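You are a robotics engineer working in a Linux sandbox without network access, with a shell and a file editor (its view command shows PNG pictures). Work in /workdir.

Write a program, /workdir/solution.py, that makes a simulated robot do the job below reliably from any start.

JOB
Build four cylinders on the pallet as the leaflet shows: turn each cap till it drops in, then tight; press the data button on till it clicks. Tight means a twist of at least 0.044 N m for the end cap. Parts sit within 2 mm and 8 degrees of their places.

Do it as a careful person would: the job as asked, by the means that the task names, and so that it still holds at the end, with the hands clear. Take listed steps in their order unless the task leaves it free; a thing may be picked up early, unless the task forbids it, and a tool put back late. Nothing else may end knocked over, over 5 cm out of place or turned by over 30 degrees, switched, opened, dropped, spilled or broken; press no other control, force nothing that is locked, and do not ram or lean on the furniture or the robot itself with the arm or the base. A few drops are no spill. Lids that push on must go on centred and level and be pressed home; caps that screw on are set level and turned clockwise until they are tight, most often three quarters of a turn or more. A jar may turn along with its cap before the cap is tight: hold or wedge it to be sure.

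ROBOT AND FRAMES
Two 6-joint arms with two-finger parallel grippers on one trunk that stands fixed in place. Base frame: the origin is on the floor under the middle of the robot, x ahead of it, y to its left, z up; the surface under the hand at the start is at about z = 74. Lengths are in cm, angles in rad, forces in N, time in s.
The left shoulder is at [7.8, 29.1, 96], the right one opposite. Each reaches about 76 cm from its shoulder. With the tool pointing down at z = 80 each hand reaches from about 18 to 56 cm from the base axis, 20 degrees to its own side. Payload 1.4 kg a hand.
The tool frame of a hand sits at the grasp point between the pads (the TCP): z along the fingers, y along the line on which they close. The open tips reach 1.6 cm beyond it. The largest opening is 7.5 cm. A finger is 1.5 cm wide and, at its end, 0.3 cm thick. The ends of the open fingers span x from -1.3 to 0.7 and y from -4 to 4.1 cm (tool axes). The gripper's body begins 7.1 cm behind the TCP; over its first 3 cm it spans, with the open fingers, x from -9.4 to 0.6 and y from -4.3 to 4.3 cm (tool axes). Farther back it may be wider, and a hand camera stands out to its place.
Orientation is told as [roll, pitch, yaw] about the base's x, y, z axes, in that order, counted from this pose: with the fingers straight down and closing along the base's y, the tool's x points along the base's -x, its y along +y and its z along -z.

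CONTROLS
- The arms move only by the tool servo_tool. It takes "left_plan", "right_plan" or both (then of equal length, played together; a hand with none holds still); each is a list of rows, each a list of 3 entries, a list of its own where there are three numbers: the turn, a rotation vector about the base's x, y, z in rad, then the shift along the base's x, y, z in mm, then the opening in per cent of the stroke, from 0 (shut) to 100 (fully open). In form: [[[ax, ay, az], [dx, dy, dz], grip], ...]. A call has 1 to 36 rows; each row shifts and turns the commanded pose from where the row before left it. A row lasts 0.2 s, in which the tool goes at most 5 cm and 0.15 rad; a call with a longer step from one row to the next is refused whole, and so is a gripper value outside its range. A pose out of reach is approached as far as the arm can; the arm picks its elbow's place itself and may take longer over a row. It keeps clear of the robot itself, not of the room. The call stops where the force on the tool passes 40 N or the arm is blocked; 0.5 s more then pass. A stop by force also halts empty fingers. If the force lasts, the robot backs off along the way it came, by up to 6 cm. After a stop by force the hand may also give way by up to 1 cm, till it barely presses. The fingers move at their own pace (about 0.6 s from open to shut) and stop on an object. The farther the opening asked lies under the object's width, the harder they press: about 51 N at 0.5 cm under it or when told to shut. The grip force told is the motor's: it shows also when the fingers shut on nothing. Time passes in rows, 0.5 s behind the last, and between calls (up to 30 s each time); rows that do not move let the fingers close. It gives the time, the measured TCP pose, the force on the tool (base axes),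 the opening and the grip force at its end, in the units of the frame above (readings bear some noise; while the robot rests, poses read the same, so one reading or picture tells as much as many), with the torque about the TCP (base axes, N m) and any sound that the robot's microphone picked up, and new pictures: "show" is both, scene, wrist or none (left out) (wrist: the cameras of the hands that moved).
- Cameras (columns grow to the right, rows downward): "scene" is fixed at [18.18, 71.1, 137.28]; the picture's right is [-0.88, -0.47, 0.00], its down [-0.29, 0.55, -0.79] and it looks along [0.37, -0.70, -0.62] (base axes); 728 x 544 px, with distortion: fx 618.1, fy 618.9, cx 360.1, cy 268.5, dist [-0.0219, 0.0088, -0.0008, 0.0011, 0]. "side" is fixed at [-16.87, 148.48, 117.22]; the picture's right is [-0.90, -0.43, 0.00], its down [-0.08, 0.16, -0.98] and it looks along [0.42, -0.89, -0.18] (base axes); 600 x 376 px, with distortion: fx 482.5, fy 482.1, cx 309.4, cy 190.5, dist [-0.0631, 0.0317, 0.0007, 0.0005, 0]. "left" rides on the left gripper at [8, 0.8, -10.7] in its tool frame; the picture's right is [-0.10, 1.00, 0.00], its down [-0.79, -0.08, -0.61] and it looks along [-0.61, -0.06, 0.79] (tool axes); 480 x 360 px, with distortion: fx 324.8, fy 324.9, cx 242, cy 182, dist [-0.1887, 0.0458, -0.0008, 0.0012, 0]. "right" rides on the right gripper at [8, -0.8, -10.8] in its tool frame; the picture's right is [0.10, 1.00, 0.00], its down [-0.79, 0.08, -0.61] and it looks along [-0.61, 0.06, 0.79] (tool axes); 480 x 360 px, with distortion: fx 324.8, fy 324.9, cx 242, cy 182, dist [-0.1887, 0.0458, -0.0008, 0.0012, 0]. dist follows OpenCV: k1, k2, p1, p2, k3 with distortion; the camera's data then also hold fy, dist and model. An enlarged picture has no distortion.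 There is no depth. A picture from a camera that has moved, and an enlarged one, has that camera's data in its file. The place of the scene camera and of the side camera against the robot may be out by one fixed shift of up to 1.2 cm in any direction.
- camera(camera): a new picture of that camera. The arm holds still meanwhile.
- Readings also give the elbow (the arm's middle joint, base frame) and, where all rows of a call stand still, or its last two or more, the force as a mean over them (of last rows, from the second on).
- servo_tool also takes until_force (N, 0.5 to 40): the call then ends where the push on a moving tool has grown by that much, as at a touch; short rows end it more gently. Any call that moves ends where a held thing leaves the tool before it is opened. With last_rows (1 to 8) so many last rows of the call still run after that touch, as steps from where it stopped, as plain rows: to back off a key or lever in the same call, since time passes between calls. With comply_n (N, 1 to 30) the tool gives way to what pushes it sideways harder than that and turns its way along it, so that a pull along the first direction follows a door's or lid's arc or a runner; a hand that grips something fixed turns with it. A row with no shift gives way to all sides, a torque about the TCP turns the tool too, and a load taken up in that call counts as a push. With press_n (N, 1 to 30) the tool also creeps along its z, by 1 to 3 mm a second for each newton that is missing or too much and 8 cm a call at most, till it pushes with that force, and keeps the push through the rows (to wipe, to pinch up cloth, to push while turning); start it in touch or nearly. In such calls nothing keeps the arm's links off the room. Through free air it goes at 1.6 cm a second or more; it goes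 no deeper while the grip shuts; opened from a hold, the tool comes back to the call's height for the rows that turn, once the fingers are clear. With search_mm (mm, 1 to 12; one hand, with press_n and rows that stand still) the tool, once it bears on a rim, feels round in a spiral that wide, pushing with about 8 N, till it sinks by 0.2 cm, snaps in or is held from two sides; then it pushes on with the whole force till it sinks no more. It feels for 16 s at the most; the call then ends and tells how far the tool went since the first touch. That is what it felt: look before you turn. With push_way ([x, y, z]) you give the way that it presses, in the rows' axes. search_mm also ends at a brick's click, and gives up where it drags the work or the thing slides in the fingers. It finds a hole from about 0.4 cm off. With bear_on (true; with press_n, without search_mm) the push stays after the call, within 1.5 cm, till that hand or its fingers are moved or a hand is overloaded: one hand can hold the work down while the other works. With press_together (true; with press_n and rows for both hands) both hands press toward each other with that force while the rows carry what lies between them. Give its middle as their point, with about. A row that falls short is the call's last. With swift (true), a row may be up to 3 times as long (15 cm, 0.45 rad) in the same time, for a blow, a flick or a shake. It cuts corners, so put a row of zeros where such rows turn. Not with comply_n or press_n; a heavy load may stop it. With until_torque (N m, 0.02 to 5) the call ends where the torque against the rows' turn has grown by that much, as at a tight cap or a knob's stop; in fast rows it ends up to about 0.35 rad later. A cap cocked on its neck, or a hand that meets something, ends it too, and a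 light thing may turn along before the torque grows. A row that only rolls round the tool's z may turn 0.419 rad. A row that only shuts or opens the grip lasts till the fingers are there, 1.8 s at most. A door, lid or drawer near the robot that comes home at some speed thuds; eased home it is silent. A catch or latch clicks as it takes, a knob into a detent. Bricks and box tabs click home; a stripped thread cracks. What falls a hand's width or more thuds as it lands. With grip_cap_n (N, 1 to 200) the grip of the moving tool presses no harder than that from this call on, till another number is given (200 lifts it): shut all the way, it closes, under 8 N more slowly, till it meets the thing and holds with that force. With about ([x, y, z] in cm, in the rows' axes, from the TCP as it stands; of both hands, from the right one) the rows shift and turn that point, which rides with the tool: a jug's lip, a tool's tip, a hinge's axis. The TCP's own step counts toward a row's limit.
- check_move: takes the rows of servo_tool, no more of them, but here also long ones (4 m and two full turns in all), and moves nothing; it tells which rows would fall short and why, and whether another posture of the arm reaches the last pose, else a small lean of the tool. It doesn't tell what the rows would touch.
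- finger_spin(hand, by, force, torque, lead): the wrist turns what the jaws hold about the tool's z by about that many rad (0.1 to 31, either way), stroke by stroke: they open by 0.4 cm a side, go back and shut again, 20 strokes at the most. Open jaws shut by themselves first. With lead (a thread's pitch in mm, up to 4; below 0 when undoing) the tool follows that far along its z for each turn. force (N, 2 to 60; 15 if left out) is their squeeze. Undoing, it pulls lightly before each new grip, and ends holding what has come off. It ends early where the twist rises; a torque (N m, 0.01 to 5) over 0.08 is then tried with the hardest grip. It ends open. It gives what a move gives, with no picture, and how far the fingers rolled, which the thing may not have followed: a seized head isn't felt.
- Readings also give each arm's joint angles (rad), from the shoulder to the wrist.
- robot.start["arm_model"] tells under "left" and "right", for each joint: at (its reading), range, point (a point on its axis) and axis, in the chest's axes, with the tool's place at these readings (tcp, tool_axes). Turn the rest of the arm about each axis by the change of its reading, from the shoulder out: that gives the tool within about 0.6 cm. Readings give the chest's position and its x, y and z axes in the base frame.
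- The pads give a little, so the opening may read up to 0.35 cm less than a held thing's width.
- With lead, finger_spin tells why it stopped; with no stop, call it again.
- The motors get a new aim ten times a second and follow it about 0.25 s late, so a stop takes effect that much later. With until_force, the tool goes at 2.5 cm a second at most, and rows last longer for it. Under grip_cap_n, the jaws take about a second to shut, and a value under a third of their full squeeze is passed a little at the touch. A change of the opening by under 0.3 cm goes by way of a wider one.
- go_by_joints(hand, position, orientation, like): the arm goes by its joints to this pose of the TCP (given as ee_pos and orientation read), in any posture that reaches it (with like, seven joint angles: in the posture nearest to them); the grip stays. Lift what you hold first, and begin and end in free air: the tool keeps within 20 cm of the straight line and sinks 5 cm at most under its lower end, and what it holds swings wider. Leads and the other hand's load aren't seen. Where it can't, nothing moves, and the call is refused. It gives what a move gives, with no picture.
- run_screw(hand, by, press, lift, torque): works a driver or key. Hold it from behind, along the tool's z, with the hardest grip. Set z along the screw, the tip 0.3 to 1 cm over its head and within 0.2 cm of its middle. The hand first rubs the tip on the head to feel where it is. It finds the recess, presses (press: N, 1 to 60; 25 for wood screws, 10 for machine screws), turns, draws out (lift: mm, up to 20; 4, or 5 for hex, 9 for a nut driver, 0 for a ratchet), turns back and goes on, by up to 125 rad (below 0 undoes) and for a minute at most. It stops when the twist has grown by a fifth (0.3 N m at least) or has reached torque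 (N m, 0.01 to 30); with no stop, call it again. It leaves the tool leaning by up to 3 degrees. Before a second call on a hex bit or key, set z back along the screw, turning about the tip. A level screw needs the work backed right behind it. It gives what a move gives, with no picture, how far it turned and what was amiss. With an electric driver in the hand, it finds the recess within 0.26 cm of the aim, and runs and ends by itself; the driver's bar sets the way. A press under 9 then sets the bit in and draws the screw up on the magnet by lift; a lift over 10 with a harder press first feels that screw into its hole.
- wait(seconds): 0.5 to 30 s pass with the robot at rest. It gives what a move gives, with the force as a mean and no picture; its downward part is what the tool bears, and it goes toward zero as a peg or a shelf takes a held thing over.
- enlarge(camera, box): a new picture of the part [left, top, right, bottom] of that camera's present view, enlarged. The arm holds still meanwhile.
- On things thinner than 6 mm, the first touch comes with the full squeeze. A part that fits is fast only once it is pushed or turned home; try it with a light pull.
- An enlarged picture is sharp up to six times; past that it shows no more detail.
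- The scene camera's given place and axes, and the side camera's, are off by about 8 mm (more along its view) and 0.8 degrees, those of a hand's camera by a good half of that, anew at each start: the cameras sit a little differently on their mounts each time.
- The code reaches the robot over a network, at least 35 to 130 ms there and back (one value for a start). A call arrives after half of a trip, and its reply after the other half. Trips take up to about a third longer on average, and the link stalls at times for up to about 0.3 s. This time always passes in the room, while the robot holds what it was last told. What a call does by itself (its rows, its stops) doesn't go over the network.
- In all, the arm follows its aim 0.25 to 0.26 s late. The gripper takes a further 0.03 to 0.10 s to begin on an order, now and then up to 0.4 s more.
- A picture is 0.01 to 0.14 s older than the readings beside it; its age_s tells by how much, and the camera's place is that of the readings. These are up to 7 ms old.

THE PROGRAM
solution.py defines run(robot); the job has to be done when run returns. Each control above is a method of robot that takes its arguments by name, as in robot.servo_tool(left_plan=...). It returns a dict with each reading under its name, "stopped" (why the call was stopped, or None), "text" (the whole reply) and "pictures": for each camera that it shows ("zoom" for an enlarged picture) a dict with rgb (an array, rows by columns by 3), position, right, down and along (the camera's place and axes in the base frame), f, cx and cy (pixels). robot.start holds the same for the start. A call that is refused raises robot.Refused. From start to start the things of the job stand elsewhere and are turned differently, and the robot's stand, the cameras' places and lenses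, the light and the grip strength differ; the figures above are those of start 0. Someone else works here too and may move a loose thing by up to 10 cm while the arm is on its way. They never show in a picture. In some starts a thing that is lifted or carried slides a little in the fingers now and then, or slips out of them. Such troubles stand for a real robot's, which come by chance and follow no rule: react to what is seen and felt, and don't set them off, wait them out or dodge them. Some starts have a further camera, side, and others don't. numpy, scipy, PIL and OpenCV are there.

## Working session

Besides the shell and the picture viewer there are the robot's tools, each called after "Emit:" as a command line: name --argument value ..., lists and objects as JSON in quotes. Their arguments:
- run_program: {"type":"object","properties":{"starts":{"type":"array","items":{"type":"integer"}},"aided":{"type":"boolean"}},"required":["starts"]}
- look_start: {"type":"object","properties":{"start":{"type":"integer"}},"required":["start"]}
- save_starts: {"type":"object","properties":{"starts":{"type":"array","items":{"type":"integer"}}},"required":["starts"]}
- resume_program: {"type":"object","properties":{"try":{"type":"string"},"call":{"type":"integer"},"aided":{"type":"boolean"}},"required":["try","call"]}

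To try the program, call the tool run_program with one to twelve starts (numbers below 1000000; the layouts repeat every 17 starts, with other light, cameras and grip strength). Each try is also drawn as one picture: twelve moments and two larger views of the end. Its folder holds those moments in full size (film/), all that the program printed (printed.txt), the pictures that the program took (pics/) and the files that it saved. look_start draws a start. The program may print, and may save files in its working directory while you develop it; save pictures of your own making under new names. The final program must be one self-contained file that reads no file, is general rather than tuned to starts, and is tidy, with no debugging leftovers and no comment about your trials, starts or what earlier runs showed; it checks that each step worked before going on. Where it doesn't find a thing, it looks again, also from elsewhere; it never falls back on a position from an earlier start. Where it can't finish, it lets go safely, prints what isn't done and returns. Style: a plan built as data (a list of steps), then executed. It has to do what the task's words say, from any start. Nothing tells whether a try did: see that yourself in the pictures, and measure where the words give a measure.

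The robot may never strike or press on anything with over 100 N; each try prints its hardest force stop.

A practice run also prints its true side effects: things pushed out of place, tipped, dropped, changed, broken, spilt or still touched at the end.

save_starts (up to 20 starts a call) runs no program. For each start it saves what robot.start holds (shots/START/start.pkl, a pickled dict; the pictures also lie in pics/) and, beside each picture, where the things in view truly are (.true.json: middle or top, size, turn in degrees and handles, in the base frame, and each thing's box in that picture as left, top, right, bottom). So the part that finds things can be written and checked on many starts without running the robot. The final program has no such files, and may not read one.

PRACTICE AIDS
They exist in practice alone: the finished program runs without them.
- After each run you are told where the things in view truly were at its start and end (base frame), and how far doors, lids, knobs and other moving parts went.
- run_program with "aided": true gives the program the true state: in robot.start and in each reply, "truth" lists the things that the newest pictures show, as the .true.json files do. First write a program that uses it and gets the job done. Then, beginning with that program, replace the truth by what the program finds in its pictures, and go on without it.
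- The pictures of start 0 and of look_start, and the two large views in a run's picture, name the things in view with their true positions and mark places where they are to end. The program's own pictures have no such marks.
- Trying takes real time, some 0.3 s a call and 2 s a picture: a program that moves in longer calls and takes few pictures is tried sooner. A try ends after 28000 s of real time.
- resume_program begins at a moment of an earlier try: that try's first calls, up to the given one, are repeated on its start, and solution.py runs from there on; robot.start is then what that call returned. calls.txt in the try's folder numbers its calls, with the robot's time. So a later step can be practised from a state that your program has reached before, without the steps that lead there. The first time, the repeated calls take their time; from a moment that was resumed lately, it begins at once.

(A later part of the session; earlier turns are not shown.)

```bash
cd /workdir; cat src/b_vision.py
```

```text
# -------------------------------------------------------------------------------------- seeing

class Shot:
    """An enlarged picture, which has no distortion, and the pose of the camera that took it."""

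    def __init__(self, picture, camera):
        self.rgb = np.asarray(picture["rgb"], np.float32)
        self.camera = camera
        self.f = float(picture["f"])
        self.centre = np.array([picture["cx"], picture["cy"]], float)
        self.size = np.array(self.rgb.shape[1::-1])
        self.tones = None

    def project(self, points):
        seen = (np.asarray(points, float) - self.camera.p) @ self.camera.R
        return seen[..., :2] / np.maximum(seen[..., 2:], 1e-3) * self.f + self.centre

    def on_plane(self, pixel, z):
        """The point at height z that shows at the pixel; far away if the ray does not sink."""
        ray = self.camera.R @ np.r_[(np.asarray(pixel) - self.centre) / self.f, 1.0]
        return self.camera.p + ray * (z - self.camera.p[2]) / min(ray[2], -1e-3)

    def scale(self, point):
        """Pixels to the cm at the point."""
        return self.f / max((point - self.camera.p) @ self.camera.axis, 1.0)

    def shows(self, pixels, margin=4.0):
        return ((pixels > margin) & (pixels < self.size - 1 - margin)).all(-1)

    def colours(self):
        """Hue (degrees, -60 to 300), saturation and value, with the colour cast taken out."""
        if self.tones is None:
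            rgb = cv2.GaussianBlur(self.rgb, (0, 0), 0.7)
            few = rgb[::4, ::4].reshape(-1, 3)
            grey = few[(np.ptp(few, axis=1) < 0.16 * few.max(1)) & (few.max(1) > 90)]
            if len(grey) > 200:
                cast = np.median(grey, 0)
                rgb = rgb * np.clip(cast.mean() / cast, 0.94, 1.06).astype(np.float32)
            hue, saturation, value = cv2.split(cv2.cvtColor(rgb, cv2.COLOR_RGB2HSV))
            self.tones = (hue + 60) % 360 - 60, saturation, value
        return self.tones

    def wire(self, point):
        """A picture in which brass wire near the point stands out as ridges."""
        hue, saturation, _ = self.colours()
        brass = 100 * np.exp(-((hue - 40) / 12) ** 4) * np.clip(saturation / 0.45, 0, 1) ** 2
        thick = max(0.028 * self.scale(point), 0.7)
        return cv2.GaussianBlur(brass, (0, 0), thick) - cv2.GaussianBlur(brass, (0, 0), 2.5 * thick)

    def from_above(self, xs, ys, z):
        """The picture laid flat on a level plane: rows along x, columns along y."""
        grid = np.stack(np.broadcast_arrays(xs[:, None], ys[None, :], z), -1)
        pixels = self.project(grid)
        return sample(self.rgb, pixels), self.shows(pixels)


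def sample(image, pixels):
    pixels = np.clip(pixels, -1e4, 1e4).astype(np.float32)
    return cv2.remap(image, pixels[..., 0], pixels[..., 1], cv2.INTER_LINEAR,
                     borderMode=cv2.BORDER_REPLICATE)


def visible_part(shot, outline, pose, solids):
    """The samples that the shot shows: their points, pixels, outward normals and cues."""
    points = pose @ outline[:, :3]
    pixels = shot.project(points)
    along = unit(shot.project(points + 0.01 * outline[:, 3:6] @ pose.R.T) - pixels)
    normals = along[:, ::-1] * [1, -1]
    outward = shot.project(points + 0.01 * outline[:, 6:9] @ pose.R.T) - pixels
    normals *= np.where((outward * normals).sum(1) < 0, -1, 1)[:, None]
    keep = shot.shows(pixels) & ~hidden(points, shot.camera.p, solids)
    return points[keep], pixels[keep], normals[keep], outline[keep, 9:]


def edge_strength(gradient, cues):
    """How well colour gradients [sample, place, rgb] match the samples' cues."""
    return np.where(cues.any(1)[:, None], (gradient * cues[:, None]).sum(2),
                    0.8 * np.linalg.norm(gradient, axis=2))


def nearest_edges(image, pixels, normals, cues, reach):
    """How far along each normal the best edge (in a grey picture: ridge) lies; NaN for none."""
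    steps = np.arange(-np.ceil(reach) - 3, np.ceil(reach) + 3.1, 0.5)
    across = pixels[:, None] + steps[None, :, None] * normals[:, None]
    along = (normals[:, ::-1] * [1, -1])[:, None]
    profile = sum(sample(image, across + k * along) for k in (-1.5, 0.0, 1.5)) / 3
    if image.ndim == 2:
        strength = gaussian_filter1d(profile, 1.5, axis=1)
    else:
        strength = edge_strength(2 * gaussian_filter1d(profile, 2.0, axis=1, order=1), cues)
    before, here, after = strength[:, :-2], strength[:, 1:-1], strength[:, 2:]
    steps = steps[1:-1]
    peak = (here >= before) & (here > after) & (here > 1.6) & (np.abs(steps) <= reach)
    score = np.where(peak, np.sqrt(np.abs(here)) * np.exp(-1.5 * (steps / reach) ** 2), 0.0)
    best = np.arange(len(pixels)), score.argmax(1)
    bend = np.minimum(before[best] - 2 * here[best] + after[best], -1e-6)
    found = steps[best[1]] + 0.25 * (before[best] - after[best]) / bend
    return np.where(score[best] > 0, found, np.nan)


@dataclass
class Match:
    """A fitted pose; `quality` is the share of the visible outline that lies on edges."""
    pose: Pose
    quality: float = 0.0
    samples: int = 0

    @property
    def weight(self):
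        return (self.quality - 0.45) * self.samples

    def good(self, least=0.55):
        return self.quality >= least and self.samples >= 18


def fit(views, start, prior, spread, reach):
    """Pulls outlines onto the edges in pictures.

    A view is (shot, image, outline_for(eye), solids_for(pose)). The pose is kept near the prior
    by `spread`: three lengths and three angles in the thing's own axes. `reach` is in cm.
    """
    pose, weight = start, np.asarray(spread, float) ** -2
    for share in (1.0, 1.0, 0.6, 0.4, 0.25, 0.0, 0.0, None):
        rows, misses, reaches = [], [], []
        for shot, image, outline_for, solids_for in views:
            points, pixels, normals, cues = visible_part(
                shot, outline_for(pose.inv() @ shot.camera.p), pose, solids_for(pose))
            if len(points) < 8:
                continue
            span = max(2.5, max((share or 0.0) * reach, 0.04) * shot.scale(pose.p))
            motions = [np.broadcast_to(a, points.shape) for a in pose.R.T]
            motions += [np.cross(a, points - pose.p) for a in pose.R.T]
            rows.append(np.stack([((shot.project(points + 1e-3 * m) - pixels) * normals).sum(1)
                                  for m in motions], 1) * 1e3)
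            misses.append(nearest_edges(image, pixels, normals, cues, span))
            reaches.append(np.full(len(points), span))
        if not rows:
            return Match(start)
        slopes, miss, span = np.vstack(rows), np.concatenate(misses), np.concatenate(reaches)
        found, miss = np.isfinite(miss), np.nan_to_num(miss)
        if share is None:
            return Match(pose, float((found & (np.abs(miss) < 0.45 * span)).mean()), len(miss))
        off = np.r_[(pose.p - prior.p) @ pose.R, rotvec(prior.R.T @ pose.R)]
        step = np.zeros(6)
        for tight in (1.0, 0.5, 0.33, 0.25):
            noise = np.maximum(tight * span, 0.7)
            trust = found / (1 + ((miss - slopes @ step) / noise) ** 2) ** 2 / noise ** 2
            trust *= min(1.0, 120 / len(miss))
            step = np.linalg.solve(slopes.T @ (slopes * trust[:, None]) + np.diag(weight),
                                   slopes.T @ (trust * miss) - weight * off)
        pose = pose @ Pose(step[:3], rot(step[3:]))


def best_shift(shot, image, outline, pose, solids, radius, plane):
    """Slides the outline in the plane of two axes; returns its best score and the pose that has it."""
    points, _, normals, cues = visible_part(shot, outline, pose, solids)
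    if len(points) < 8:
        return 0.0, pose
    scale = shot.scale(pose.p)
    pace = max(1.0, 0.035 * scale, radius * scale / 22)
    steps = np.arange(-np.ceil(radius * scale / pace), np.ceil(radius * scale / pace) + 1) * pace / scale
    shifts = np.stack(np.meshgrid(steps, steps), -1).reshape(-1, 2) @ plane.T
    places = shot.project(points[:, None] + shifts[None])
    if image.ndim == 2:
        strength = sample(image, places)
    else:
        soft = cv2.GaussianBlur(image, (0, 0), 0.6 * pace)
        aside = pace * normals[:, None]
        strength = edge_strength(sample(soft, places + aside) - sample(soft, places - aside), cues)
    score = (strength / (np.abs(strength) + 14.0)).mean(0)
    score -= 0.03 * (shifts ** 2).sum(1) / steps[-1] ** 2
    return float(score.max()), pose.shifted(shifts[score.argmax()])


def fit_part(shot, kind, guess, spread, radius, solids=()):
    """Fits a part that lies within `radius` of the guess, as the shot sees it."""
    coil = kind is SPRING and unit(shot.camera.p - guess.p) @ guess.axis < 0.92    # from above it is a tube
    image, outline_for = (shot.wire(guess.p), lambda eye: coil_outline()) if coil else (shot.rgb, kind.outline)
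    outline = outline_for(guess.inv() @ shot.camera.p)
    starts = [best_shift(shot, image, outline, guess @ Pose(R=rot(UP * spin)),
                         kind.solids(guess) + list(solids), radius, shot.camera.R[:, :2])
              for spin in np.arange(12 if coil else 1) * PI / 6]
    view = shot, image, outline_for, lambda pose: kind.solids(pose) + list(solids)
    matches = [fit([view], start, Pose(guess.p, start.R), spread, 0.1 if coil else 0.14)
               for _, start in sorted(starts, key=lambda s: -s[0])[:3]]
    return max(matches, key=lambda match: match.quality)


def fit_pallet(shots, filled, guess, spread, reach, solids=()):
    views = [(shot, shot.rgb, lambda eye: pallet_outline(filled, eye),
              lambda pose: pallet_solids(pose, filled) + list(solids)) for shot in shots]
    return fit(views, guess, guess, spread, reach)


def settle_pallet(shot, filled, guess, solids):
    """Fits the pallet from a rough guess."""
    for reach in (0.6, 0.45, 0.3):
        match = fit_pallet([shot], filled, guess, [1, 1, 1.5, 0.06, 0.06, 0.06], reach, solids)
        guess = match.pose
    return match


def pallet_near(shot, filled, guess, radius, solids):
    """The best match of the pallet within the radius and 7 degrees of the guess, however much is hidden."""
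    outline = pallet_outline(filled, guess.inv() @ shot.camera.p)
    poses = [guess @ Pose(R=rot(UP * yaw)) for yaw in np.linspace(-0.12, 0.12, 9)]
    starts = [best_shift(shot, shot.rgb, outline, pose, pallet_solids(pose, filled) + solids, radius, pose.R[:, :2])
              for pose in poses]
    best = Match(guess)
    for _, start in sorted(starts, key=lambda start: -start[0])[:4]:
        if not best.good(0.8):
            best = max(best, settle_pallet(shot, filled, start, solids), key=lambda match: match.quality)
    return best


def ring_scores(shot, xs, ys, z, radius, cue):
    """For each point of a level plane, how much of a circle about it is an edge (0 to 1).

    The cue is 1 where the outside is the lighter, -1 where it is the darker, 0 for any change.
    """
    pace = xs[1] - xs[0]
    flat, shown = shot.from_above(xs, ys, z)
    flat = cv2.GaussianBlur(flat, (0, 0), 0.9)
    slope = cv2.Sobel(flat, -1, 0, 1) + 1j * cv2.Sobel(flat, -1, 1, 0)
    slope = slope.mean(2) if cue else (slope ** 2).mean(2)
    slope *= shown / (np.abs(slope) + (14.0 if cue else 400.0))
    offsets = np.arange(-int(radius / pace) - 3, int(radius / pace) + 4) * pace
    around = offsets[:, None] + 1j * offsets[None, :]
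    band = np.exp(-((np.abs(around) - radius) / pace) ** 2)
    kernel = band / band.sum() * np.exp(1j * np.angle(around) * (1 if cue else 2)) * (cue or 1)
    return sum(cv2.filter2D(part(slope).astype(np.float32), -1, part(kernel).astype(np.float32),
                            borderType=cv2.BORDER_CONSTANT) for part in (np.real, np.imag))


def peaks(scores, apart, least, most):
    """The places of the highest local maxima."""
    top = (scores >= cv2.dilate(scores, np.ones((apart, apart)))) & (scores > least)
    places = np.argwhere(top)
    chosen = []
    for place in places[np.argsort(-scores[top])]:
        if all(np.abs(place - other).max() > apart // 2 for other in chosen):
            chosen.append(place)
        if len(chosen) == most:
            break
    return chosen


def pallet_candidates(shot, filled, area, most=2):
    """Scores and poses within the area at which the pockets, or what is in them, match the picture."""
    pace, rim = 0.15, 60
    xs, ys = (np.arange(low - rim * pace, high + rim * pace, pace) for low, high in area)
    looks = [(PLATE, POCKET_RADIUS, 1) if not parts
             else (PLATE - POCKET_DEPTH + 2.8, 2.0, -1) if parts[-1] is CAP
             else (PLATE - POCKET_DEPTH + 2.5, 1.95, 0) for parts in filled[:PIN]]
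    rings = {}
    for look in set(looks):
        scores = ring_scores(shot, xs, ys, *look)
        rings[look] = cv2.dilate(scores, np.ones((5, 5))) + 0.2 * cv2.blur(scores, (3, 3))
    best = np.full((len(xs) - 2 * rim, len(ys) - 2 * rim), -9.0, np.float32)
    yaws = np.zeros_like(best)
    for yaw in np.arange(0.0, 2 * PI, 0.04):
        total = 0.0
        for look, centre in zip(looks, POCKETS):
            i, j = (rim + (rot(UP * yaw) @ np.r_[centre, 0.0])[:2] / pace).round().astype(int)
            total = total + rings[look][i:i + best.shape[0], j:j + best.shape[1]]
        yaws[total > best] = yaw
        best = np.maximum(best, total)
    return [(best[i, j], Pose([xs[i + rim], ys[j + rim], PLATE], rot(UP * yaws[i, j])))
            for i, j in peaks(best, 13, 0.7, most)]


def station_middle(shot, pallet):
    """The y midway between the two yellow tapes; the pallet's, if they do not show."""
    xs, ys = pallet.p[0] + np.arange(-15.0, 15.0, 0.5), pallet.p[1] + np.arange(-45.0, 45.0, 0.25)
    pixels = shot.project(np.stack(np.broadcast_arrays(xs[:, None], ys[None, :], TABLE), -1))
    hue, saturation, _ = (sample(tone, pixels) for tone in shot.colours())
    yellow = ((np.abs(hue - 56) < 12) & (saturation > 0.35) & shot.shows(pixels)).mean(0)
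    yellow, apart = gaussian_filter1d(yellow, 2.0), int(2 * STATION / 0.25)
    both = yellow[:-apart] + yellow[apart:]
    return float(ys[both.argmax()] + STATION if both.max() > 0.25 else pallet.p[1])


def around(point, reach):
    return [(value - reach, value + reach) for value in point[:2]]


def cap_candidates(shot, area):
    pace = 0.1
    xs, ys = (np.arange(low - 2.5, high + 2.5, pace) for low, high in area)
    z = TABLE + CAP.height
    rims = cv2.dilate(ring_scores(shot, xs, ys, z, 1.97, -1), np.ones((3, 3)))
    holes = cv2.dilate(ring_scores(shot, xs, ys, z, 0.45, 1), np.ones((5, 5)))
    return [np.array([xs[i], ys[j], TABLE]) for i, j in peaks(np.minimum(rims, holes), 25, 0.33, 8)]


def candidates(shot, kind, area=WORK_AREA):
    """Places on the table within the area where the picture suggests a part of this kind."""
    if kind is CAP:
        return cap_candidates(shot, area)
    hue, saturation, value = shot.colours()
    mask = ((hue > kind.hue[0]) & (hue < kind.hue[1]) & (saturation > kind.pallor)
            & (value * saturation > 14)).astype(np.uint8)
    middle = TABLE + 0.45 * kind.height
    scale = shot.scale(shot.on_plane(shot.size * [0.5, 0.3], middle))
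    gap = int((0.6 if kind is SPRING else 0.25) * scale) * 2 + 1
    mask = cv2.morphologyEx(mask, cv2.MORPH_CLOSE, cv2.getStructuringElement(cv2.MORPH_ELLIPSE, (gap, gap)))
    if kind in (BUTTON, SPRING):       # their colour is near that of the tape on the table
        depth = cv2.distanceTransform(mask, cv2.DIST_L2, 5)
        spots = [(place[::-1], depth[tuple(place)] ** 2 * PI)
                 for place in peaks(depth, int(kind.radius * scale) * 2 + 1, 0.3 * kind.radius * scale, 30)]
    else:
        _, _, stats, centres = cv2.connectedComponentsWithStats(mask)
        spots = zip(centres[1:], stats[1:, cv2.CC_STAT_AREA])
    places = []
    for pixel, size in spots:
        point = shot.on_plane(pixel, middle)
        share = size / (PI * (kind.radius * shot.scale(point)) ** 2)
        if ((0.5 if kind is BUTTON else 0.3) < share < 2.8
                and all(low < value < high for value, (low, high) in zip(point, area))):
            places.append(np.r_[point[:2], TABLE])
    return places


def has_its_colour(shot, kind, pose):
    """Whether the part's top, where it is fitted, has the colour of its kind."""
    if kind is SPRING:
        points = coil_outline()[:, :3]
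    else:
        radius, z = {CAP: (1.2, 0.8), BUTTON: (0.85, 1.33), WIDE_BARREL: (1.87, 2.5),
                     NARROW_BARREL: (1.87, 2.5)}.get(kind, (0.7 * kind.radius, 0.42))
        points = circle(radius, z, 24)
    pixels = shot.project(pose @ points)[None]
    hue, saturation, value = (sample(tone, pixels)[0] for tone in shot.colours())
    if kind is CAP:
        around = sample(shot.colours()[2], shot.project(pose @ circle(2.9, 0.0, 24))[None])
        return bool(np.median(saturation) < 0.2 and np.median(value) > np.percentile(around, 40))
    return bool(((hue > kind.hue[0] - 3) & (hue < kind.hue[1] + 3)
                 & (saturation > 0.8 * kind.pallor)).mean() > 0.45)


def told_pose(picture):
    """The pose of a picture's camera, as the robot tells it."""
    u, _, v = np.linalg.svd(np.array([picture[axis] for axis in ("right", "down", "along")]).T)
    return Pose(picture["position"], u @ v)


class Eye:
    """A camera that takes enlarged pictures. Its pose is put right by level things that it sees."""

    def __init__(self, robot, name):
        picture = robot.start["pictures"][name]
        self.robot, self.name = robot, name
        self.camera = told_pose(picture)
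        self.f = float(picture["f"])
        self.centre = np.array([picture["cx"], picture["cy"]], float)
        self.bulge = np.array(picture.get("dist", np.zeros(2)))[:2]
        self.size = np.array(np.shape(picture["rgb"])[1::-1], float)

    def call(self, control, **arguments):
        try:
            return control(**arguments)
        except self.robot.Refused as refusal:
            raise Trouble(f"the robot refused a call: {refusal}") from refusal

    def enlarge(self, middle, width):
        half = self.size / 2 * np.clip(width / self.size[0], 1 / 6, 1.0)
        middle = np.clip(middle, half, self.size - half)
        box = [int(round(value)) for value in np.r_[middle - half, middle + half]]
        picture = self.call(self.robot.enlarge, camera=self.name, box=box)["pictures"]["zoom"]
        return Shot(picture, self.viewpoint(picture))

    def viewpoint(self, picture):
        return self.camera

    def pixel(self, point):
        seen = self.camera.inv() @ point
        flat = seen[:2] / max(seen[2], 1.0)
        square = min(flat @ flat, 1.5)
        return self.centre + self.f * flat * (1 + self.bulge[0] * square + self.bulge[1] * square ** 2)

    def look(self, *balls):
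        """The whole view, or the part of it that holds these (middle, radius) balls."""
        if not balls:
            return self.enlarge(self.size / 2, self.size[0])
        corners = np.array([self.pixel(middle) + side * radius * self.f / norm(middle - self.camera.p)
                            for middle, radius in balls for side in (1, -1)])
        return self.enlarge((corners.min(0) + corners.max(0)) / 2,
                            (np.ptp(corners, axis=0) / self.size).max() * self.size[0])

    def solids(self):
        """What of the robot itself hides the view."""
        return []

    def level(self, seen, z):
        """Takes note that a thing seen at this pose stands upright at z; returns its true pose."""
        turn = turn_onto(seen.axis, UP)
        change = Pose().turned(turn, seen.p).shifted(UP * (z - seen.p[2]))
        self.camera = change @ self.camera
        return change @ seen

    def grounded(self, point):
        """Where the line of sight through the point meets the table."""
        ray = point - self.camera.p
        return self.camera.p + ray * (TABLE - self.camera.p[2]) / ray[2]

    def find_pallet(self, shot, filled, area, facing):
        """The best match of the pallet within the area, turned by halves so as to face that way."""
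        best, askew = Match(Pose()), copy.copy(shot)
        for tilts in ([UP * 0.0], circle(0.07, 0.0, 6)):   # the camera may be tilted against its reading
            guesses = []
            for tilt in tilts:
                change = Pose().turned(rot(tilt), shot.camera.p)
                askew.camera = change @ shot.camera
                guesses += [(score, change.inv() @ pose) for score, pose in pallet_candidates(askew, filled, area)]
            for _, guess in sorted(guesses, key=lambda guess: -guess[0])[:4]:
                if guess.R[:, 0] @ facing < 0:
                    guess = guess @ Pose(R=rot(UP * PI))
                close = self.look((guess.p, 10.0)) if shot.scale(guess.p) < 12 else shot
                match = settle_pallet(close, filled, guess, self.solids())
                if match.samples > 80 and match.quality > best.quality:
                    best = match
                if best.good(0.7):
                    return best
        return best

    def examine(self, shot, kind, place, slack):
        """The match of a part that stands about at this place on the table, or None."""
        if shot.scale(place) < 24 / kind.radius or not shot.shows(shot.project(place), 2.5 * shot.scale(place)):
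            shot = self.look(kind.ball(place, 0.7))
        spread = [slack, slack, slack, 0.04, 0.04, 1.0]
        match = fit_part(shot, kind, Pose(place), spread, 0.6, self.solids())
        for nearer in (0.0, 1.2, -1.2):
            if match.good(0.33) and not match.good(0.78):
                guess = match.pose.shifted(nearer * unit(shot.camera.p - match.pose.p))
                match = max(match, fit_part(shot, kind, guess, spread, 0.3, self.solids()), key=lambda m: m.quality)
        upright = match.pose.tilt < 0.15 and abs(match.pose.p[2] - TABLE) < 3.2 * slack
        return match if match.good(0.68) and upright and has_its_colour(shot, kind, match.pose) else None
```

```bash
cd /workdir; cat src/c_hand.py src/d_route.py
```

```text
# --------------------------------------------------------------------------------------- hands

@functools.lru_cache(maxsize=64)
def hand_points(opening, sign):
    """Balls [x, y, z, radius] in the tool frame that stand for the fingers, body and camera."""
    def line(a, b, count):
        return np.linspace(a, b, count)
    balls = [[[8.7, 0.9 * sign, -11.6, 2.0], [4.0, 0.0, -14.0, 2.0], [-4.4, 0.0, -14.0, 3.8]]]
    for s in (1, -1):
        y = s * (opening / 2 + 0.15)
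        balls += [line([0.45, y, 1.45, 0.15], [0.3, y + s * 0.3, -1.1, 0.35], 5),
                  line([0.3, y + s * 0.3, -1.1, 0.35], [-0.2, y + s * 1.9, -6.4, 0.9], 6),
                  line([-0.55, y, 1.45, 0.15], [-4.7, y + s * 0.2, -3.0, 0.4], 8),
                  line([-4.7, y + s * 0.2, -3.0, 0.4], [-8.9, y + s * 0.4, -5.4, 1.2], 5),
                  line([0.0, s * 3.7, -7.7, 0.7], [-8.8, s * 3.7, -7.7, 0.7], 6)]
    return np.vstack(balls + [line([-8.8, -3.0, -7.7, 0.7], [-8.8, 3.0, -7.7, 0.7], 4)])


def linkage(model, angles):
    """The tool's pose at these joint angles, by the robot's arm model, and its Jacobian."""
    chain, axes, points = Pose(), [], []
    for joint, angle in zip(JOINTS, angles):
        axis, point = unit(np.array(model["axis"][joint])), np.array(model["point"][joint])
        axes.append(chain.R @ axis)
        points.append(chain @ point)
        chain = chain @ Pose().turned(rot(axis * (angle - model["at"][joint])), point)
    tool = chain @ Pose(model["tcp"], rot(rotvec(np.transpose(model["tool_axes"]))))
    return tool, np.vstack([np.cross(axes, tool.p - points).T, np.transpose(axes)])


def grasp_pose(kind, place, yaw, lean):
    """The tool's pose with a part that stands at the place between the fingertips."""
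    axes = tool_axes(yaw, lean)
    pinch = [0.3 * np.clip(lean / 0.35, -1, 1), 0.0, TIP_Z]
    return Pose(place + UP * (kind.height - kind.bite) - axes @ pinch, axes)


def backed_off(pose, distance):
    return pose.shifted(distance * unit(UP - pose.axis))


def rows_between(a, b, pace):
    """Rows of (turn, shift) that lead from one pose to the other at `pace` cm a row."""
    turn, shift = rotvec(b.R @ a.R.T), b.p - a.p
    if not (norm(shift) < 60.0 and TABLE - 12.0 < b.p[2] < TABLE + 40.0):
        raise Trouble("an arm was about to leave its work space")
    count = int(max(norm(shift) / pace, norm(turn) / min(0.08 * pace, 0.14))) + 1
    return [(turn / count, shift / count)] * count


class Hand(Eye):
    """An arm with its gripper and camera. Its pose is the reading, put right by what it sees."""

    def __init__(self, robot, side):
        super().__init__(robot, side)
        self.sign = 1.0 if side == "left" else -1.0
        self.base = np.array(robot.start["chest position"]) + [6.0, 30.0 * self.sign, 0.0]
        self.model = robot.start["arm_model"][side]
        self.skew, self.sag, self.mount = np.eye(3), 0.0, Pose()
        self.load = 0.0                        # the force with which it is told to press down
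        self.clicked = False                   # whether a click was heard as it moved
        self.note(robot.start)
        self.mount = self.told_mount = self.pose.inv() @ told_pose(robot.start["pictures"][side])
        self.locate(self.reading)
        self.opening = self.width
        self.kind, self.grip = None, None      # what it holds, and its pose in the tool frame

    def note(self, reply):
        self.reply = reply
        self.width = reply[f"{self.name}_grip_width"]
        self.clicked |= any(sound in str(reply.get("heard")) for sound in ("click", "snap"))
        axes = Rotation.from_euler("xyz", reply[f"{self.name}_orientation"]).as_matrix() @ DOWNWARD
        self.locate(Pose(reply[f"{self.name}_ee_pos"], axes))

    def locate(self, reading):
        self.reading = reading
        self.pose = Pose(reading.p + UP * self.sag, reading.R @ self.skew)
        self.camera = self.pose @ self.mount

    def viewpoint(self, picture):
        self.locate(told_pose(picture) @ self.told_mount.inv())    # the arm may have settled since
        return self.camera

    @property
    def part(self):
        return self.pose @ self.grip

    def fingers(self):
        return [solid(self.pose @ body, 0.04) for side in (1, -1) for body in finger_corners(side, self.width)]

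    def solids(self):
        beam = solid(list(itertools.product(*zip(*BEAM))), 0.3)
        return self.fingers() + [beam] + ([self.kind.hull(self.part, 0.04)] if self.kind else [])

    def level(self, seen, z):
        turn = turn_onto(seen.axis, UP)
        upright = seen.turned(turn, self.pose.p)
        self.skew = rot(rotvec(self.skew @ self.pose.R.T @ turn @ self.pose.R))
        self.sag += z - upright.p[2]
        self.locate(self.reading)
        return upright.shifted(UP * (z - upright.p[2]))

    def posture(self, pose):
        """For a pose of the tool: how far the wrist is from the shoulder, and its bend and roll."""
        pose = Pose(pose.p - UP * self.sag, pose.R @ self.skew.T)
        wrist = pose @ [-4.4, 0.0, -16.65] - self.base
        out = unit(wrist * [1, 1, 0])
        lean = np.arctan2(pose.axis @ out, -pose.axis[2])
        far = wrist @ out - 2.0 - 7.38 * np.sin(lean)
        high = wrist[2] + 7.38 * np.cos(lean)
        span = np.hypot(far, high)
        elbow = np.arccos(np.clip((span ** 2 + 25.23 ** 2 - 26.4 ** 2) / (2 * span * 25.23), -1.0, 1.0))
        return span, np.arctan2(high, far) - elbow - lean, wrap(yaw_and_lean(pose.R)[0] - bearing(out))

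    def reaches(self, pose, spare):
        """Whether the joints can take the tool there, with `spare` cm of the arm's length left."""
        span, bend, roll = self.posture(pose)
        return bool(14.0 < span < 51.4 - spare and bend < 0.22 - 0.03 * spare and abs(roll) < 1.85)

    def polar(self, pose):
        """A pose as distance from the arm's axis, bearing, height, yaw beyond the bearing, lean."""
        out = pose.p - self.base
        yaw, lean = yaw_and_lean(pose.R)
        return np.array([norm(out[:2]), bearing(out), pose.p[2], wrap(yaw - bearing(out)), lean])

    def from_polar(self, far, angle, z, yaw, lean):
        return Pose(self.base * [1, 1, 0] + far * heading(angle) + z * UP, tool_axes(angle + yaw, lean))

    def mirrored(self, far, angle, z, yaw, lean):
        """This hand's counterpart of a pose of the left hand."""
        return self.from_polar(far, self.sign * angle, z, self.sign * yaw, lean)

    def send(self, rows, **options):
        """Plays rows of (turn, shift in cm); returns why they were stopped, or None."""
        grip = float(np.clip(100 * self.opening / STROKE, 0, 100))
        for first in range(0, len(rows), 36):
            plan = [[[float(a) for a in turn], [10 * float(d) for d in shift], grip]
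                    for turn, shift in rows[first:first + 36]]
            self.note(self.call(self.robot.servo_tool, **{f"{self.name}_plan": plan}, **options))
            if self.reply["stopped"]:
                break
        return self.reply["stopped"]

    def move(self, *goals, pace=3.0):
        """Goes through the poses in straight lines, at `pace` cm a row; stretched, the arm would swing."""
        way, rows = (self.pose,) + goals, []
        for a, b in zip(way, way[1:]):
            span = max(self.posture(a)[0], self.posture(b)[0])
            rows += rows_between(a, b, min(pace, np.interp(span, [45.0, 49.0], [3.0, 1.2])))
        stopped = self.send(rows)
        if stopped:
            raise Trouble(f"the {self.name} arm was stopped: {stopped}")

    def dip(self, goal, rise, fall):
        """Rises, moves as from here to the goal, and comes down, always from the same side.

        Coming the same way each time leaves the joints' friction the same, so small moves are true.
        """
        out = unit((self.pose.p - self.base) * [1, 1, 0])
        top = goal.shifted(UP * rise)
        self.move(self.pose.shifted(UP * rise), top.shifted(0.3 * (np.cross(UP, out) - out)),
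                  top.shifted(-0.4 * UP), top.shifted(-fall * UP), pace=0.7)

    def settle(self, goal):
        """Comes down to a pose that is near, and puts right what the soft joints leave over."""
        self.move(goal, pace=0.8)
        for slack in (0.2, 0.25, 0.3, 0.35, 0.4):
            off = self.pose.p - goal.p
            say("grasp err", off)
            if norm(off[:2]) > slack or off[2] < -0.7 * slack:
                self.dip(goal, 1.8, 1.6)
            elif off[2] > 0.5 * slack:
                self.move(self.pose.shifted(-UP * min(off[2], 0.6)), pace=0.4)
            else:
                return True
        return False

    def aim(self, goal, load):
        """Where to send the soft arm so that the fingertips, held at the goal, press with the load."""
        angles = np.array(self.reply[f"{self.name}_joint angles"])[JOINTS]
        tool, jacobian = linkage(self.model, angles)
        wanted = Pose(tool.p + goal.p - self.pose.p, goal.R @ self.pose.R.T @ tool.R)
        for _ in range(5):
            miss = np.r_[wanted.p - tool.p, rotvec(wanted.R @ tool.R.T)]
            angles = angles + np.clip(np.linalg.lstsq(jacobian, miss, rcond=None)[0], -0.3, 0.3)
            tool, jacobian = linkage(self.model, angles)
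        wrench = -load * np.r_[UP, np.cross(TIP_Z * goal.axis, UP)]
        sprung, _ = linkage(self.model, angles + jacobian.T @ wrench / STIFFNESS)
        return Pose(goal.p + sprung.p - tool.p, sprung.R @ tool.R.T @ goal.R)

    def press(self, *stages, pace=0.6, **options):
        """Goes through (pose, load) stages, pressing straight down; returns why it stopped, or None."""
        way = [self.aim(*stage) for stage in ((self.pose, self.load),) + stages]
        stopped = self.send([row for a, b in zip(way, way[1:]) for row in rows_between(a, b, pace)],
                            **options)
        self.load = 0.0 if stopped else stages[-1][1]
        return stopped

    def rise(self, height):
        """Takes any load off, and goes straight up."""
        self.press((self.pose, 0.0), (self.pose.shifted(UP * height), 0.0), pace=0.8)

    def rest(self, rows=1, **options):
        return self.send([(np.zeros(3), np.zeros(3))] * rows, **options)

    def open(self, width, **options):
        self.opening = width
        self.rest(2, **options)

    def way_point(self, far, angle, z, yaw, lean):
        """A pose on the way: clear of the beam and the shoulder, leaning as much as its reach asks for."""
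        far = max(far, np.interp(z, [93.0, 99.0], [21.5 + 9.0 * lean, 0.0]))
        balls = hand_points(STROKE, self.sign)
        pose = self.from_polar(far, angle, z, yaw, lean)
        while (box_distance(pose @ balls[:, :3], *BEAM) - balls[:, 3]).min() < 2.0:
            pose = pose.shifted([0.5, 0.0, 0.0])
        poses = [Pose(pose.p, tool_axes(angle + yaw, lean + more)) for more in np.arange(0.0, 0.6, 0.05)]
        return next((pose for spare in (1.5, 0.5) for pose in poses if self.reaches(pose, spare)), poses[0])

    def travel(self, goal, opening=None):
        """Goes up, draws in, swings round, reaches out and comes down to the goal."""
        a, b = self.polar(self.pose), self.polar(goal)
        way = []
        if norm((goal.p - self.pose.p)[:2]) > 5.0 or abs(a[3] - b[3]) > 0.6:
            near = min(a[0], b[0], 44.0 if abs(a[1] - b[1]) > 0.12 else np.inf)
            stops = [a, np.r_[a[:2], max(a[2], CRUISE), a[3:]],
                     np.r_[min(a[0], near), a[1], max(a[2], CRUISE), a[3], min(a[4], max(b[4], 0.3))],
                     np.r_[min(b[0], near), b[1], max(b[2], CRUISE), b[3], min(b[4], max(a[4], 0.3))],
                     np.r_[b[:2], max(b[2], CRUISE), b[3:]]]
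            for start, end in zip(stops, stops[1:]):
                count = int(np.abs((end - start) * [1, start[0], 1, 25, 25]).max() / 7 + 0.99)
                way += [self.way_point(*stop) for stop in np.linspace(start, end, count + 1)[1:]]
        self.opening = self.opening if opening is None else opening
        self.move(*way, goal, pace=3.0)
        if norm(goal.p - self.pose.p) > 0.9 and self.reply[f"{self.name}_force"][2] < 8.0:
            self.move(goal)
        if norm(goal.p - self.pose.p) > 2.0:
            raise Trouble(f"the {self.name} arm did not get where it was sent")

    def find_fingers(self):
        """Learns where the camera sits from the fingers' outlines at two openings."""
        views = []
        for width in (7.0, 2.0):
            self.open(width)
            shot = self.look((self.pose @ [0.6, 0.0, 0.0], 0.375 * self.width + 1.7))
            shot.camera = self.mount
            views.append((shot, shot.rgb, lambda eye, w=self.width: finger_outline(w), lambda pose: []))
        match = Match(Pose())
        for reach in (0.7, 0.2):
            match = fit(views, match.pose, Pose(), [0.5, 0.5, 0.5, 0.005, 0.005, 0.005], reach)
        if match.good(0.6):
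            self.mount = match.pose.inv() @ self.mount
            self.locate(self.reading)
        return match.good(0.6)

    def find_part(self, kind, place, others=()):
        """The pose of a part of this kind on the table near the place, and not one of the others."""
        for balls, reach in (([kind.ball(place, 2.5)], 3.5), ([], 13.0)):
            shot = self.look(*balls)
            near = [spot for spot in candidates(shot, kind, around(place, reach))
                    if all(norm(spot - other) > min(2.5, norm(spot - place)) for other in others)]
            for other in sorted(near, key=lambda spot: norm(spot - place))[:4] + [place] * len(balls):
                match = self.examine(shot, kind, other, 0.6)
                if match:
                    return self.level(match.pose, TABLE)
        return None

    def grasp(self, kind, seen, yaw, lean):
        """Closes in on a part that was seen from the hover, grips and lifts it; False if it is gone."""
        gap = kind.bite + 0.9
        self.move(backed_off(grasp_pose(kind, seen.p, yaw, lean), gap), pace=1.2)
        shot = self.look(kind.ball(seen.p, 0.6))
        match = fit_part(shot, kind, seen, [0.3, 0.3, 0.3, 0.02, 0.02, 1.0], 0.5, self.solids())
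        if not match.good():
            self.move(backed_off(self.pose, HOVER - gap), pace=1.2)
            return False
        seen = self.level(match.pose, seen.p[2])
        goal = grasp_pose(kind, seen.p, yaw, lean)
        if not self.settle(goal):
            raise Trouble(f"the fingers did not get round the {kind.name}")
        self.opening = 0.0
        self.rest(6, grip_cap_n=kind.squeeze)
        self.kind, self.grip = kind, self.pose.inv() @ seen
        self.move(backed_off(self.pose, 2.5), pace=1.0)
        self.check_hold()
        return True

    def holds(self):
        return self.kind is not None and -0.5 < self.width - self.kind.width < 0.4

    def check_hold(self, shot=None, solids=()):
        """Makes sure that the part is still held, and sees how it lies in the fingers."""
        kind = self.kind
        if not self.holds():
            raise Trouble(f"the {kind.name} is not in the fingers")
        shot = shot or self.look(kind.ball(self.part.p, 0.6))
        match, pinch = Match(self.part), self.pose @ (UP * TIP_Z)
        for radius, pivot in [(0.3, 0.0)] + [(0.9, 0.15 * step) for step in (0, 1, -1, 2, -2, 3, -3)]:
            if not match.good(0.7 if pivot == 0.0 else 0.6):       # it may have slid or pivoted
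                guess = self.part.turned(rot(pivot * self.pose.R[:, 1]), pinch)
                match = max(match, fit_part(shot, kind, guess, [radius] * 3 + [0.06, 0.06, 1.0], radius,
                                            self.fingers() + list(solids)), key=lambda m: m.quality)
        if not match.good(0.45):
            raise Trouble(f"the {kind.name} is not seen in the fingers")
        self.grip = self.pose.inv() @ match.pose
        say("grip", self.grip @ (UP * (kind.height - kind.bite)), self.grip.axis, self.width)

    def placing(self, point):
        """The tool's pose at which the held part stands upright on the point."""
        part = self.part
        return self.pose.turned(turn_onto(part.axis, UP), part.p).shifted(point - part.p)

    def release(self):
        gap = 0.55 if self.kind is SPRING else 1.0         # wider, the tips could catch in the barrel
        self.opening, self.kind = self.width + gap, None
        self.rest(4)


# -------------------------------------------------------------------------------------- routes

LEANS = np.arange(-0.6, 0.81, 0.1)
SWINGS = np.arange(-1.75, 1.76, 0.25)      # the hand's yaw beyond the line from its shoulder
SWEEP = np.array([0.78, 0.26, -0.26, -0.78])   # the yaws at which a cap is tried on its barrel
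GAPE = 1.6                                 # how much wider than a part the fingers open for it


@dataclass(eq=False)
class Loose:
    """A part that stands on the table."""
    kind: Kind
    place: np.ndarray


@dataclass
class Carry:
    """One hand takes a part at one yaw and puts it down at another; its lean stays the same."""
    cost: float
    hand: Hand
    lean: float
    take: float
    put: float
    to: np.ndarray


class Room:
    """What a hand has to keep clear of: the robot, the pallet, the parts and the next work places."""

    def __init__(self, middle, pallet, filled, loose, tried):
        self.middle, self.pallet, self.tried, self.known = middle, pallet, tried, {}
        posts = [[*part.place[:2], part.kind.radius, TABLE + part.kind.height] for part in loose]
        posts += [[*(pallet @ np.r_[centre, 0.0])[:2], parts[0].radius, PLATE + parts[-1].seat + parts[-1].height]
                  for centre, parts in zip(POCKETS + ((0.0, 0.0),), filled) if parts]
        self.posts = np.reshape(posts, (-1, 4))

    def clearance(self, hand, pose, opening, at):
        """The least gap about the hand, leaving out what stands at the point that it works on."""
        balls = hand_points(opening, hand.sign)
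        points, radii = pose @ balls[:, :3], balls[:, 3]
        posts = self.posts[np.linalg.norm(self.posts[:, :2] - at[:2], axis=1) > 1.5, None]
        aside = np.linalg.norm(points[:, :2] - posts[..., :2], axis=-1) - posts[..., 2]
        gaps = [box_distance(points, *BEAM) - 1.0,
                np.linalg.norm((points - hand.base)[:, :2], axis=1) - 8.0,
                np.where(balls[:, 2] < -5.0, points[:, 2] - TABLE - 1.0, np.inf),
                *box_distance(np.stack([aside, points[:, 2] - posts[..., 3]], -1), -np.inf, 0.0)]
        if at[2] < TABLE + 1.0:
            half = np.r_[np.add(PLATE_HALF, 0.1), 0.0]
            gaps.append(box_distance(self.pallet.inv() @ points, -half - 5.0 * UP, half))
        return float((np.min(gaps, axis=0) - radii).min())

    def trespass(self, hand, pose, opening):
        """How much of the hand is low beyond the tapes, where other people's things stand."""
        balls = hand_points(opening, hand.sign)
        points = pose @ balls[:, :3]
        depth = np.minimum(np.abs(points[:, 1] - self.middle) - STATION - 0.5, TABLE + 7.5 - points[:, 2])
        return float((depth + balls[:, 3]).clip(0.0, 2.0).mean())

    def strain(self, hand, kind, place, swing, lean):
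        """How awkward it is to hold the part at the place in this way; infinite where it can't be."""
        yaw = bearing(place - hand.base) + swing
        pose = grasp_pose(kind, place, yaw, lean)
        on_table = place[2] < TABLE + 1.0
        above = backed_off(pose, HOVER) if on_table else pose.shifted(UP * 3.0)
        if not (hand.reaches(pose, 0.8) and hand.reaches(above, 0.3)):
            return np.inf
        gap = min(self.clearance(hand, pose, kind.width + GAPE, place),
                  self.clearance(hand, above, kind.width + GAPE, place) - 0.7)
        if on_table and place[0] > self.pallet.p[0] + 4.0:     # the leaflet may lean right behind it
            body = pose @ np.array([[-9.4, -4.3, -7.1], [-9.4, 4.3, -7.1]]) - place
            gap = min(gap, max(0.3, (3.5 + 0.3 * body[:, 2] - body[:, 0]).min()))
        sight_line = np.linspace(place, above @ hand.mount.p, 12)
        gap = min(gap, box_distance(sight_line, *BEAM).min() - 0.5 * kind.radius - 0.3)
        if gap < 0.1:
            return np.inf
        failures = sum(other is hand and norm(at - place) < 3.0 and abs(wrap(turn - yaw)) < 0.3
                       for other, at, turn in self.tried)
        return (0.35 * swing ** 2 + 2.0 * max(0.0, 1.4 - gap) ** 2 + 0.3 * failures
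                + 4.0 * self.trespass(hand, pose, kind.width + GAPE))

    def best_yaws(self, hand, kind, place):
        """For each lean, the least strain and the yaw that has it."""
        key = hand.name, kind.name, tuple(place)
            if kind is CAP and place[2] > TABLE + 1.0:
                best = [(max(self.strain(hand, kind, place, swing, lean) for swing in SWEEP), SWEEP[0])
                        for lean in LEANS]
            else:
                best = [min((self.strain(hand, kind, place, swing, lean), swing) for swing in SWINGS)
                        for lean in LEANS]
            self.known[key] = [(strain, bearing(place - hand.base) + swing) for strain, swing in best]

    def carries(self, hands, kind, start, end):
        """The ways to take a part from one place to another, the best first."""
        ways = []
        for hand in hands:
            takes, puts = self.best_yaws(hand, kind, start), self.best_yaws(hand, kind, end)
            for lean, (first, take), (second, put) in zip(LEANS, takes, puts):
                steep = 12.0 if end[2] > TABLE + 1.0 else 4.0
                cost = first + second + abs(lean - 0.2) + steep * max(0.0, lean - 0.35) ** 2
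                ways.append(Carry(cost + 0.01 * norm(end - hand.base), hand, lean, take, put, end))
        return sorted((way for way in ways if way.cost < np.inf), key=lambda way: way.cost)

    def free_spots(self, places, near, most=3):
        """Open spots between the given places on the table, not far from a point."""
        spots = []
        for a, b in itertools.combinations_with_replacement(places, 2):
            spot = (a + b) / 2
            room = min([norm(spot[:2] - post[:2]) - post[2] for post in self.posts]
                       + [box_distance((self.pallet.inv() @ spot)[:2], -np.array(PLATE_HALF), PLATE_HALF)])
            if room > 4.0 and 24.0 < spot[0] < self.pallet.p[0] + 4.0 and abs(spot[1] - self.middle) < 23.0:
                spots.append((norm(spot - near) - 3.0 * min(room, 7.0), len(spots), spot))
        chosen = []
        for *_, spot in sorted(spots):
            if len(chosen) < most and all(norm(spot - other) > 7.0 for other in chosen):
                chosen.append(spot)
        return chosen
```

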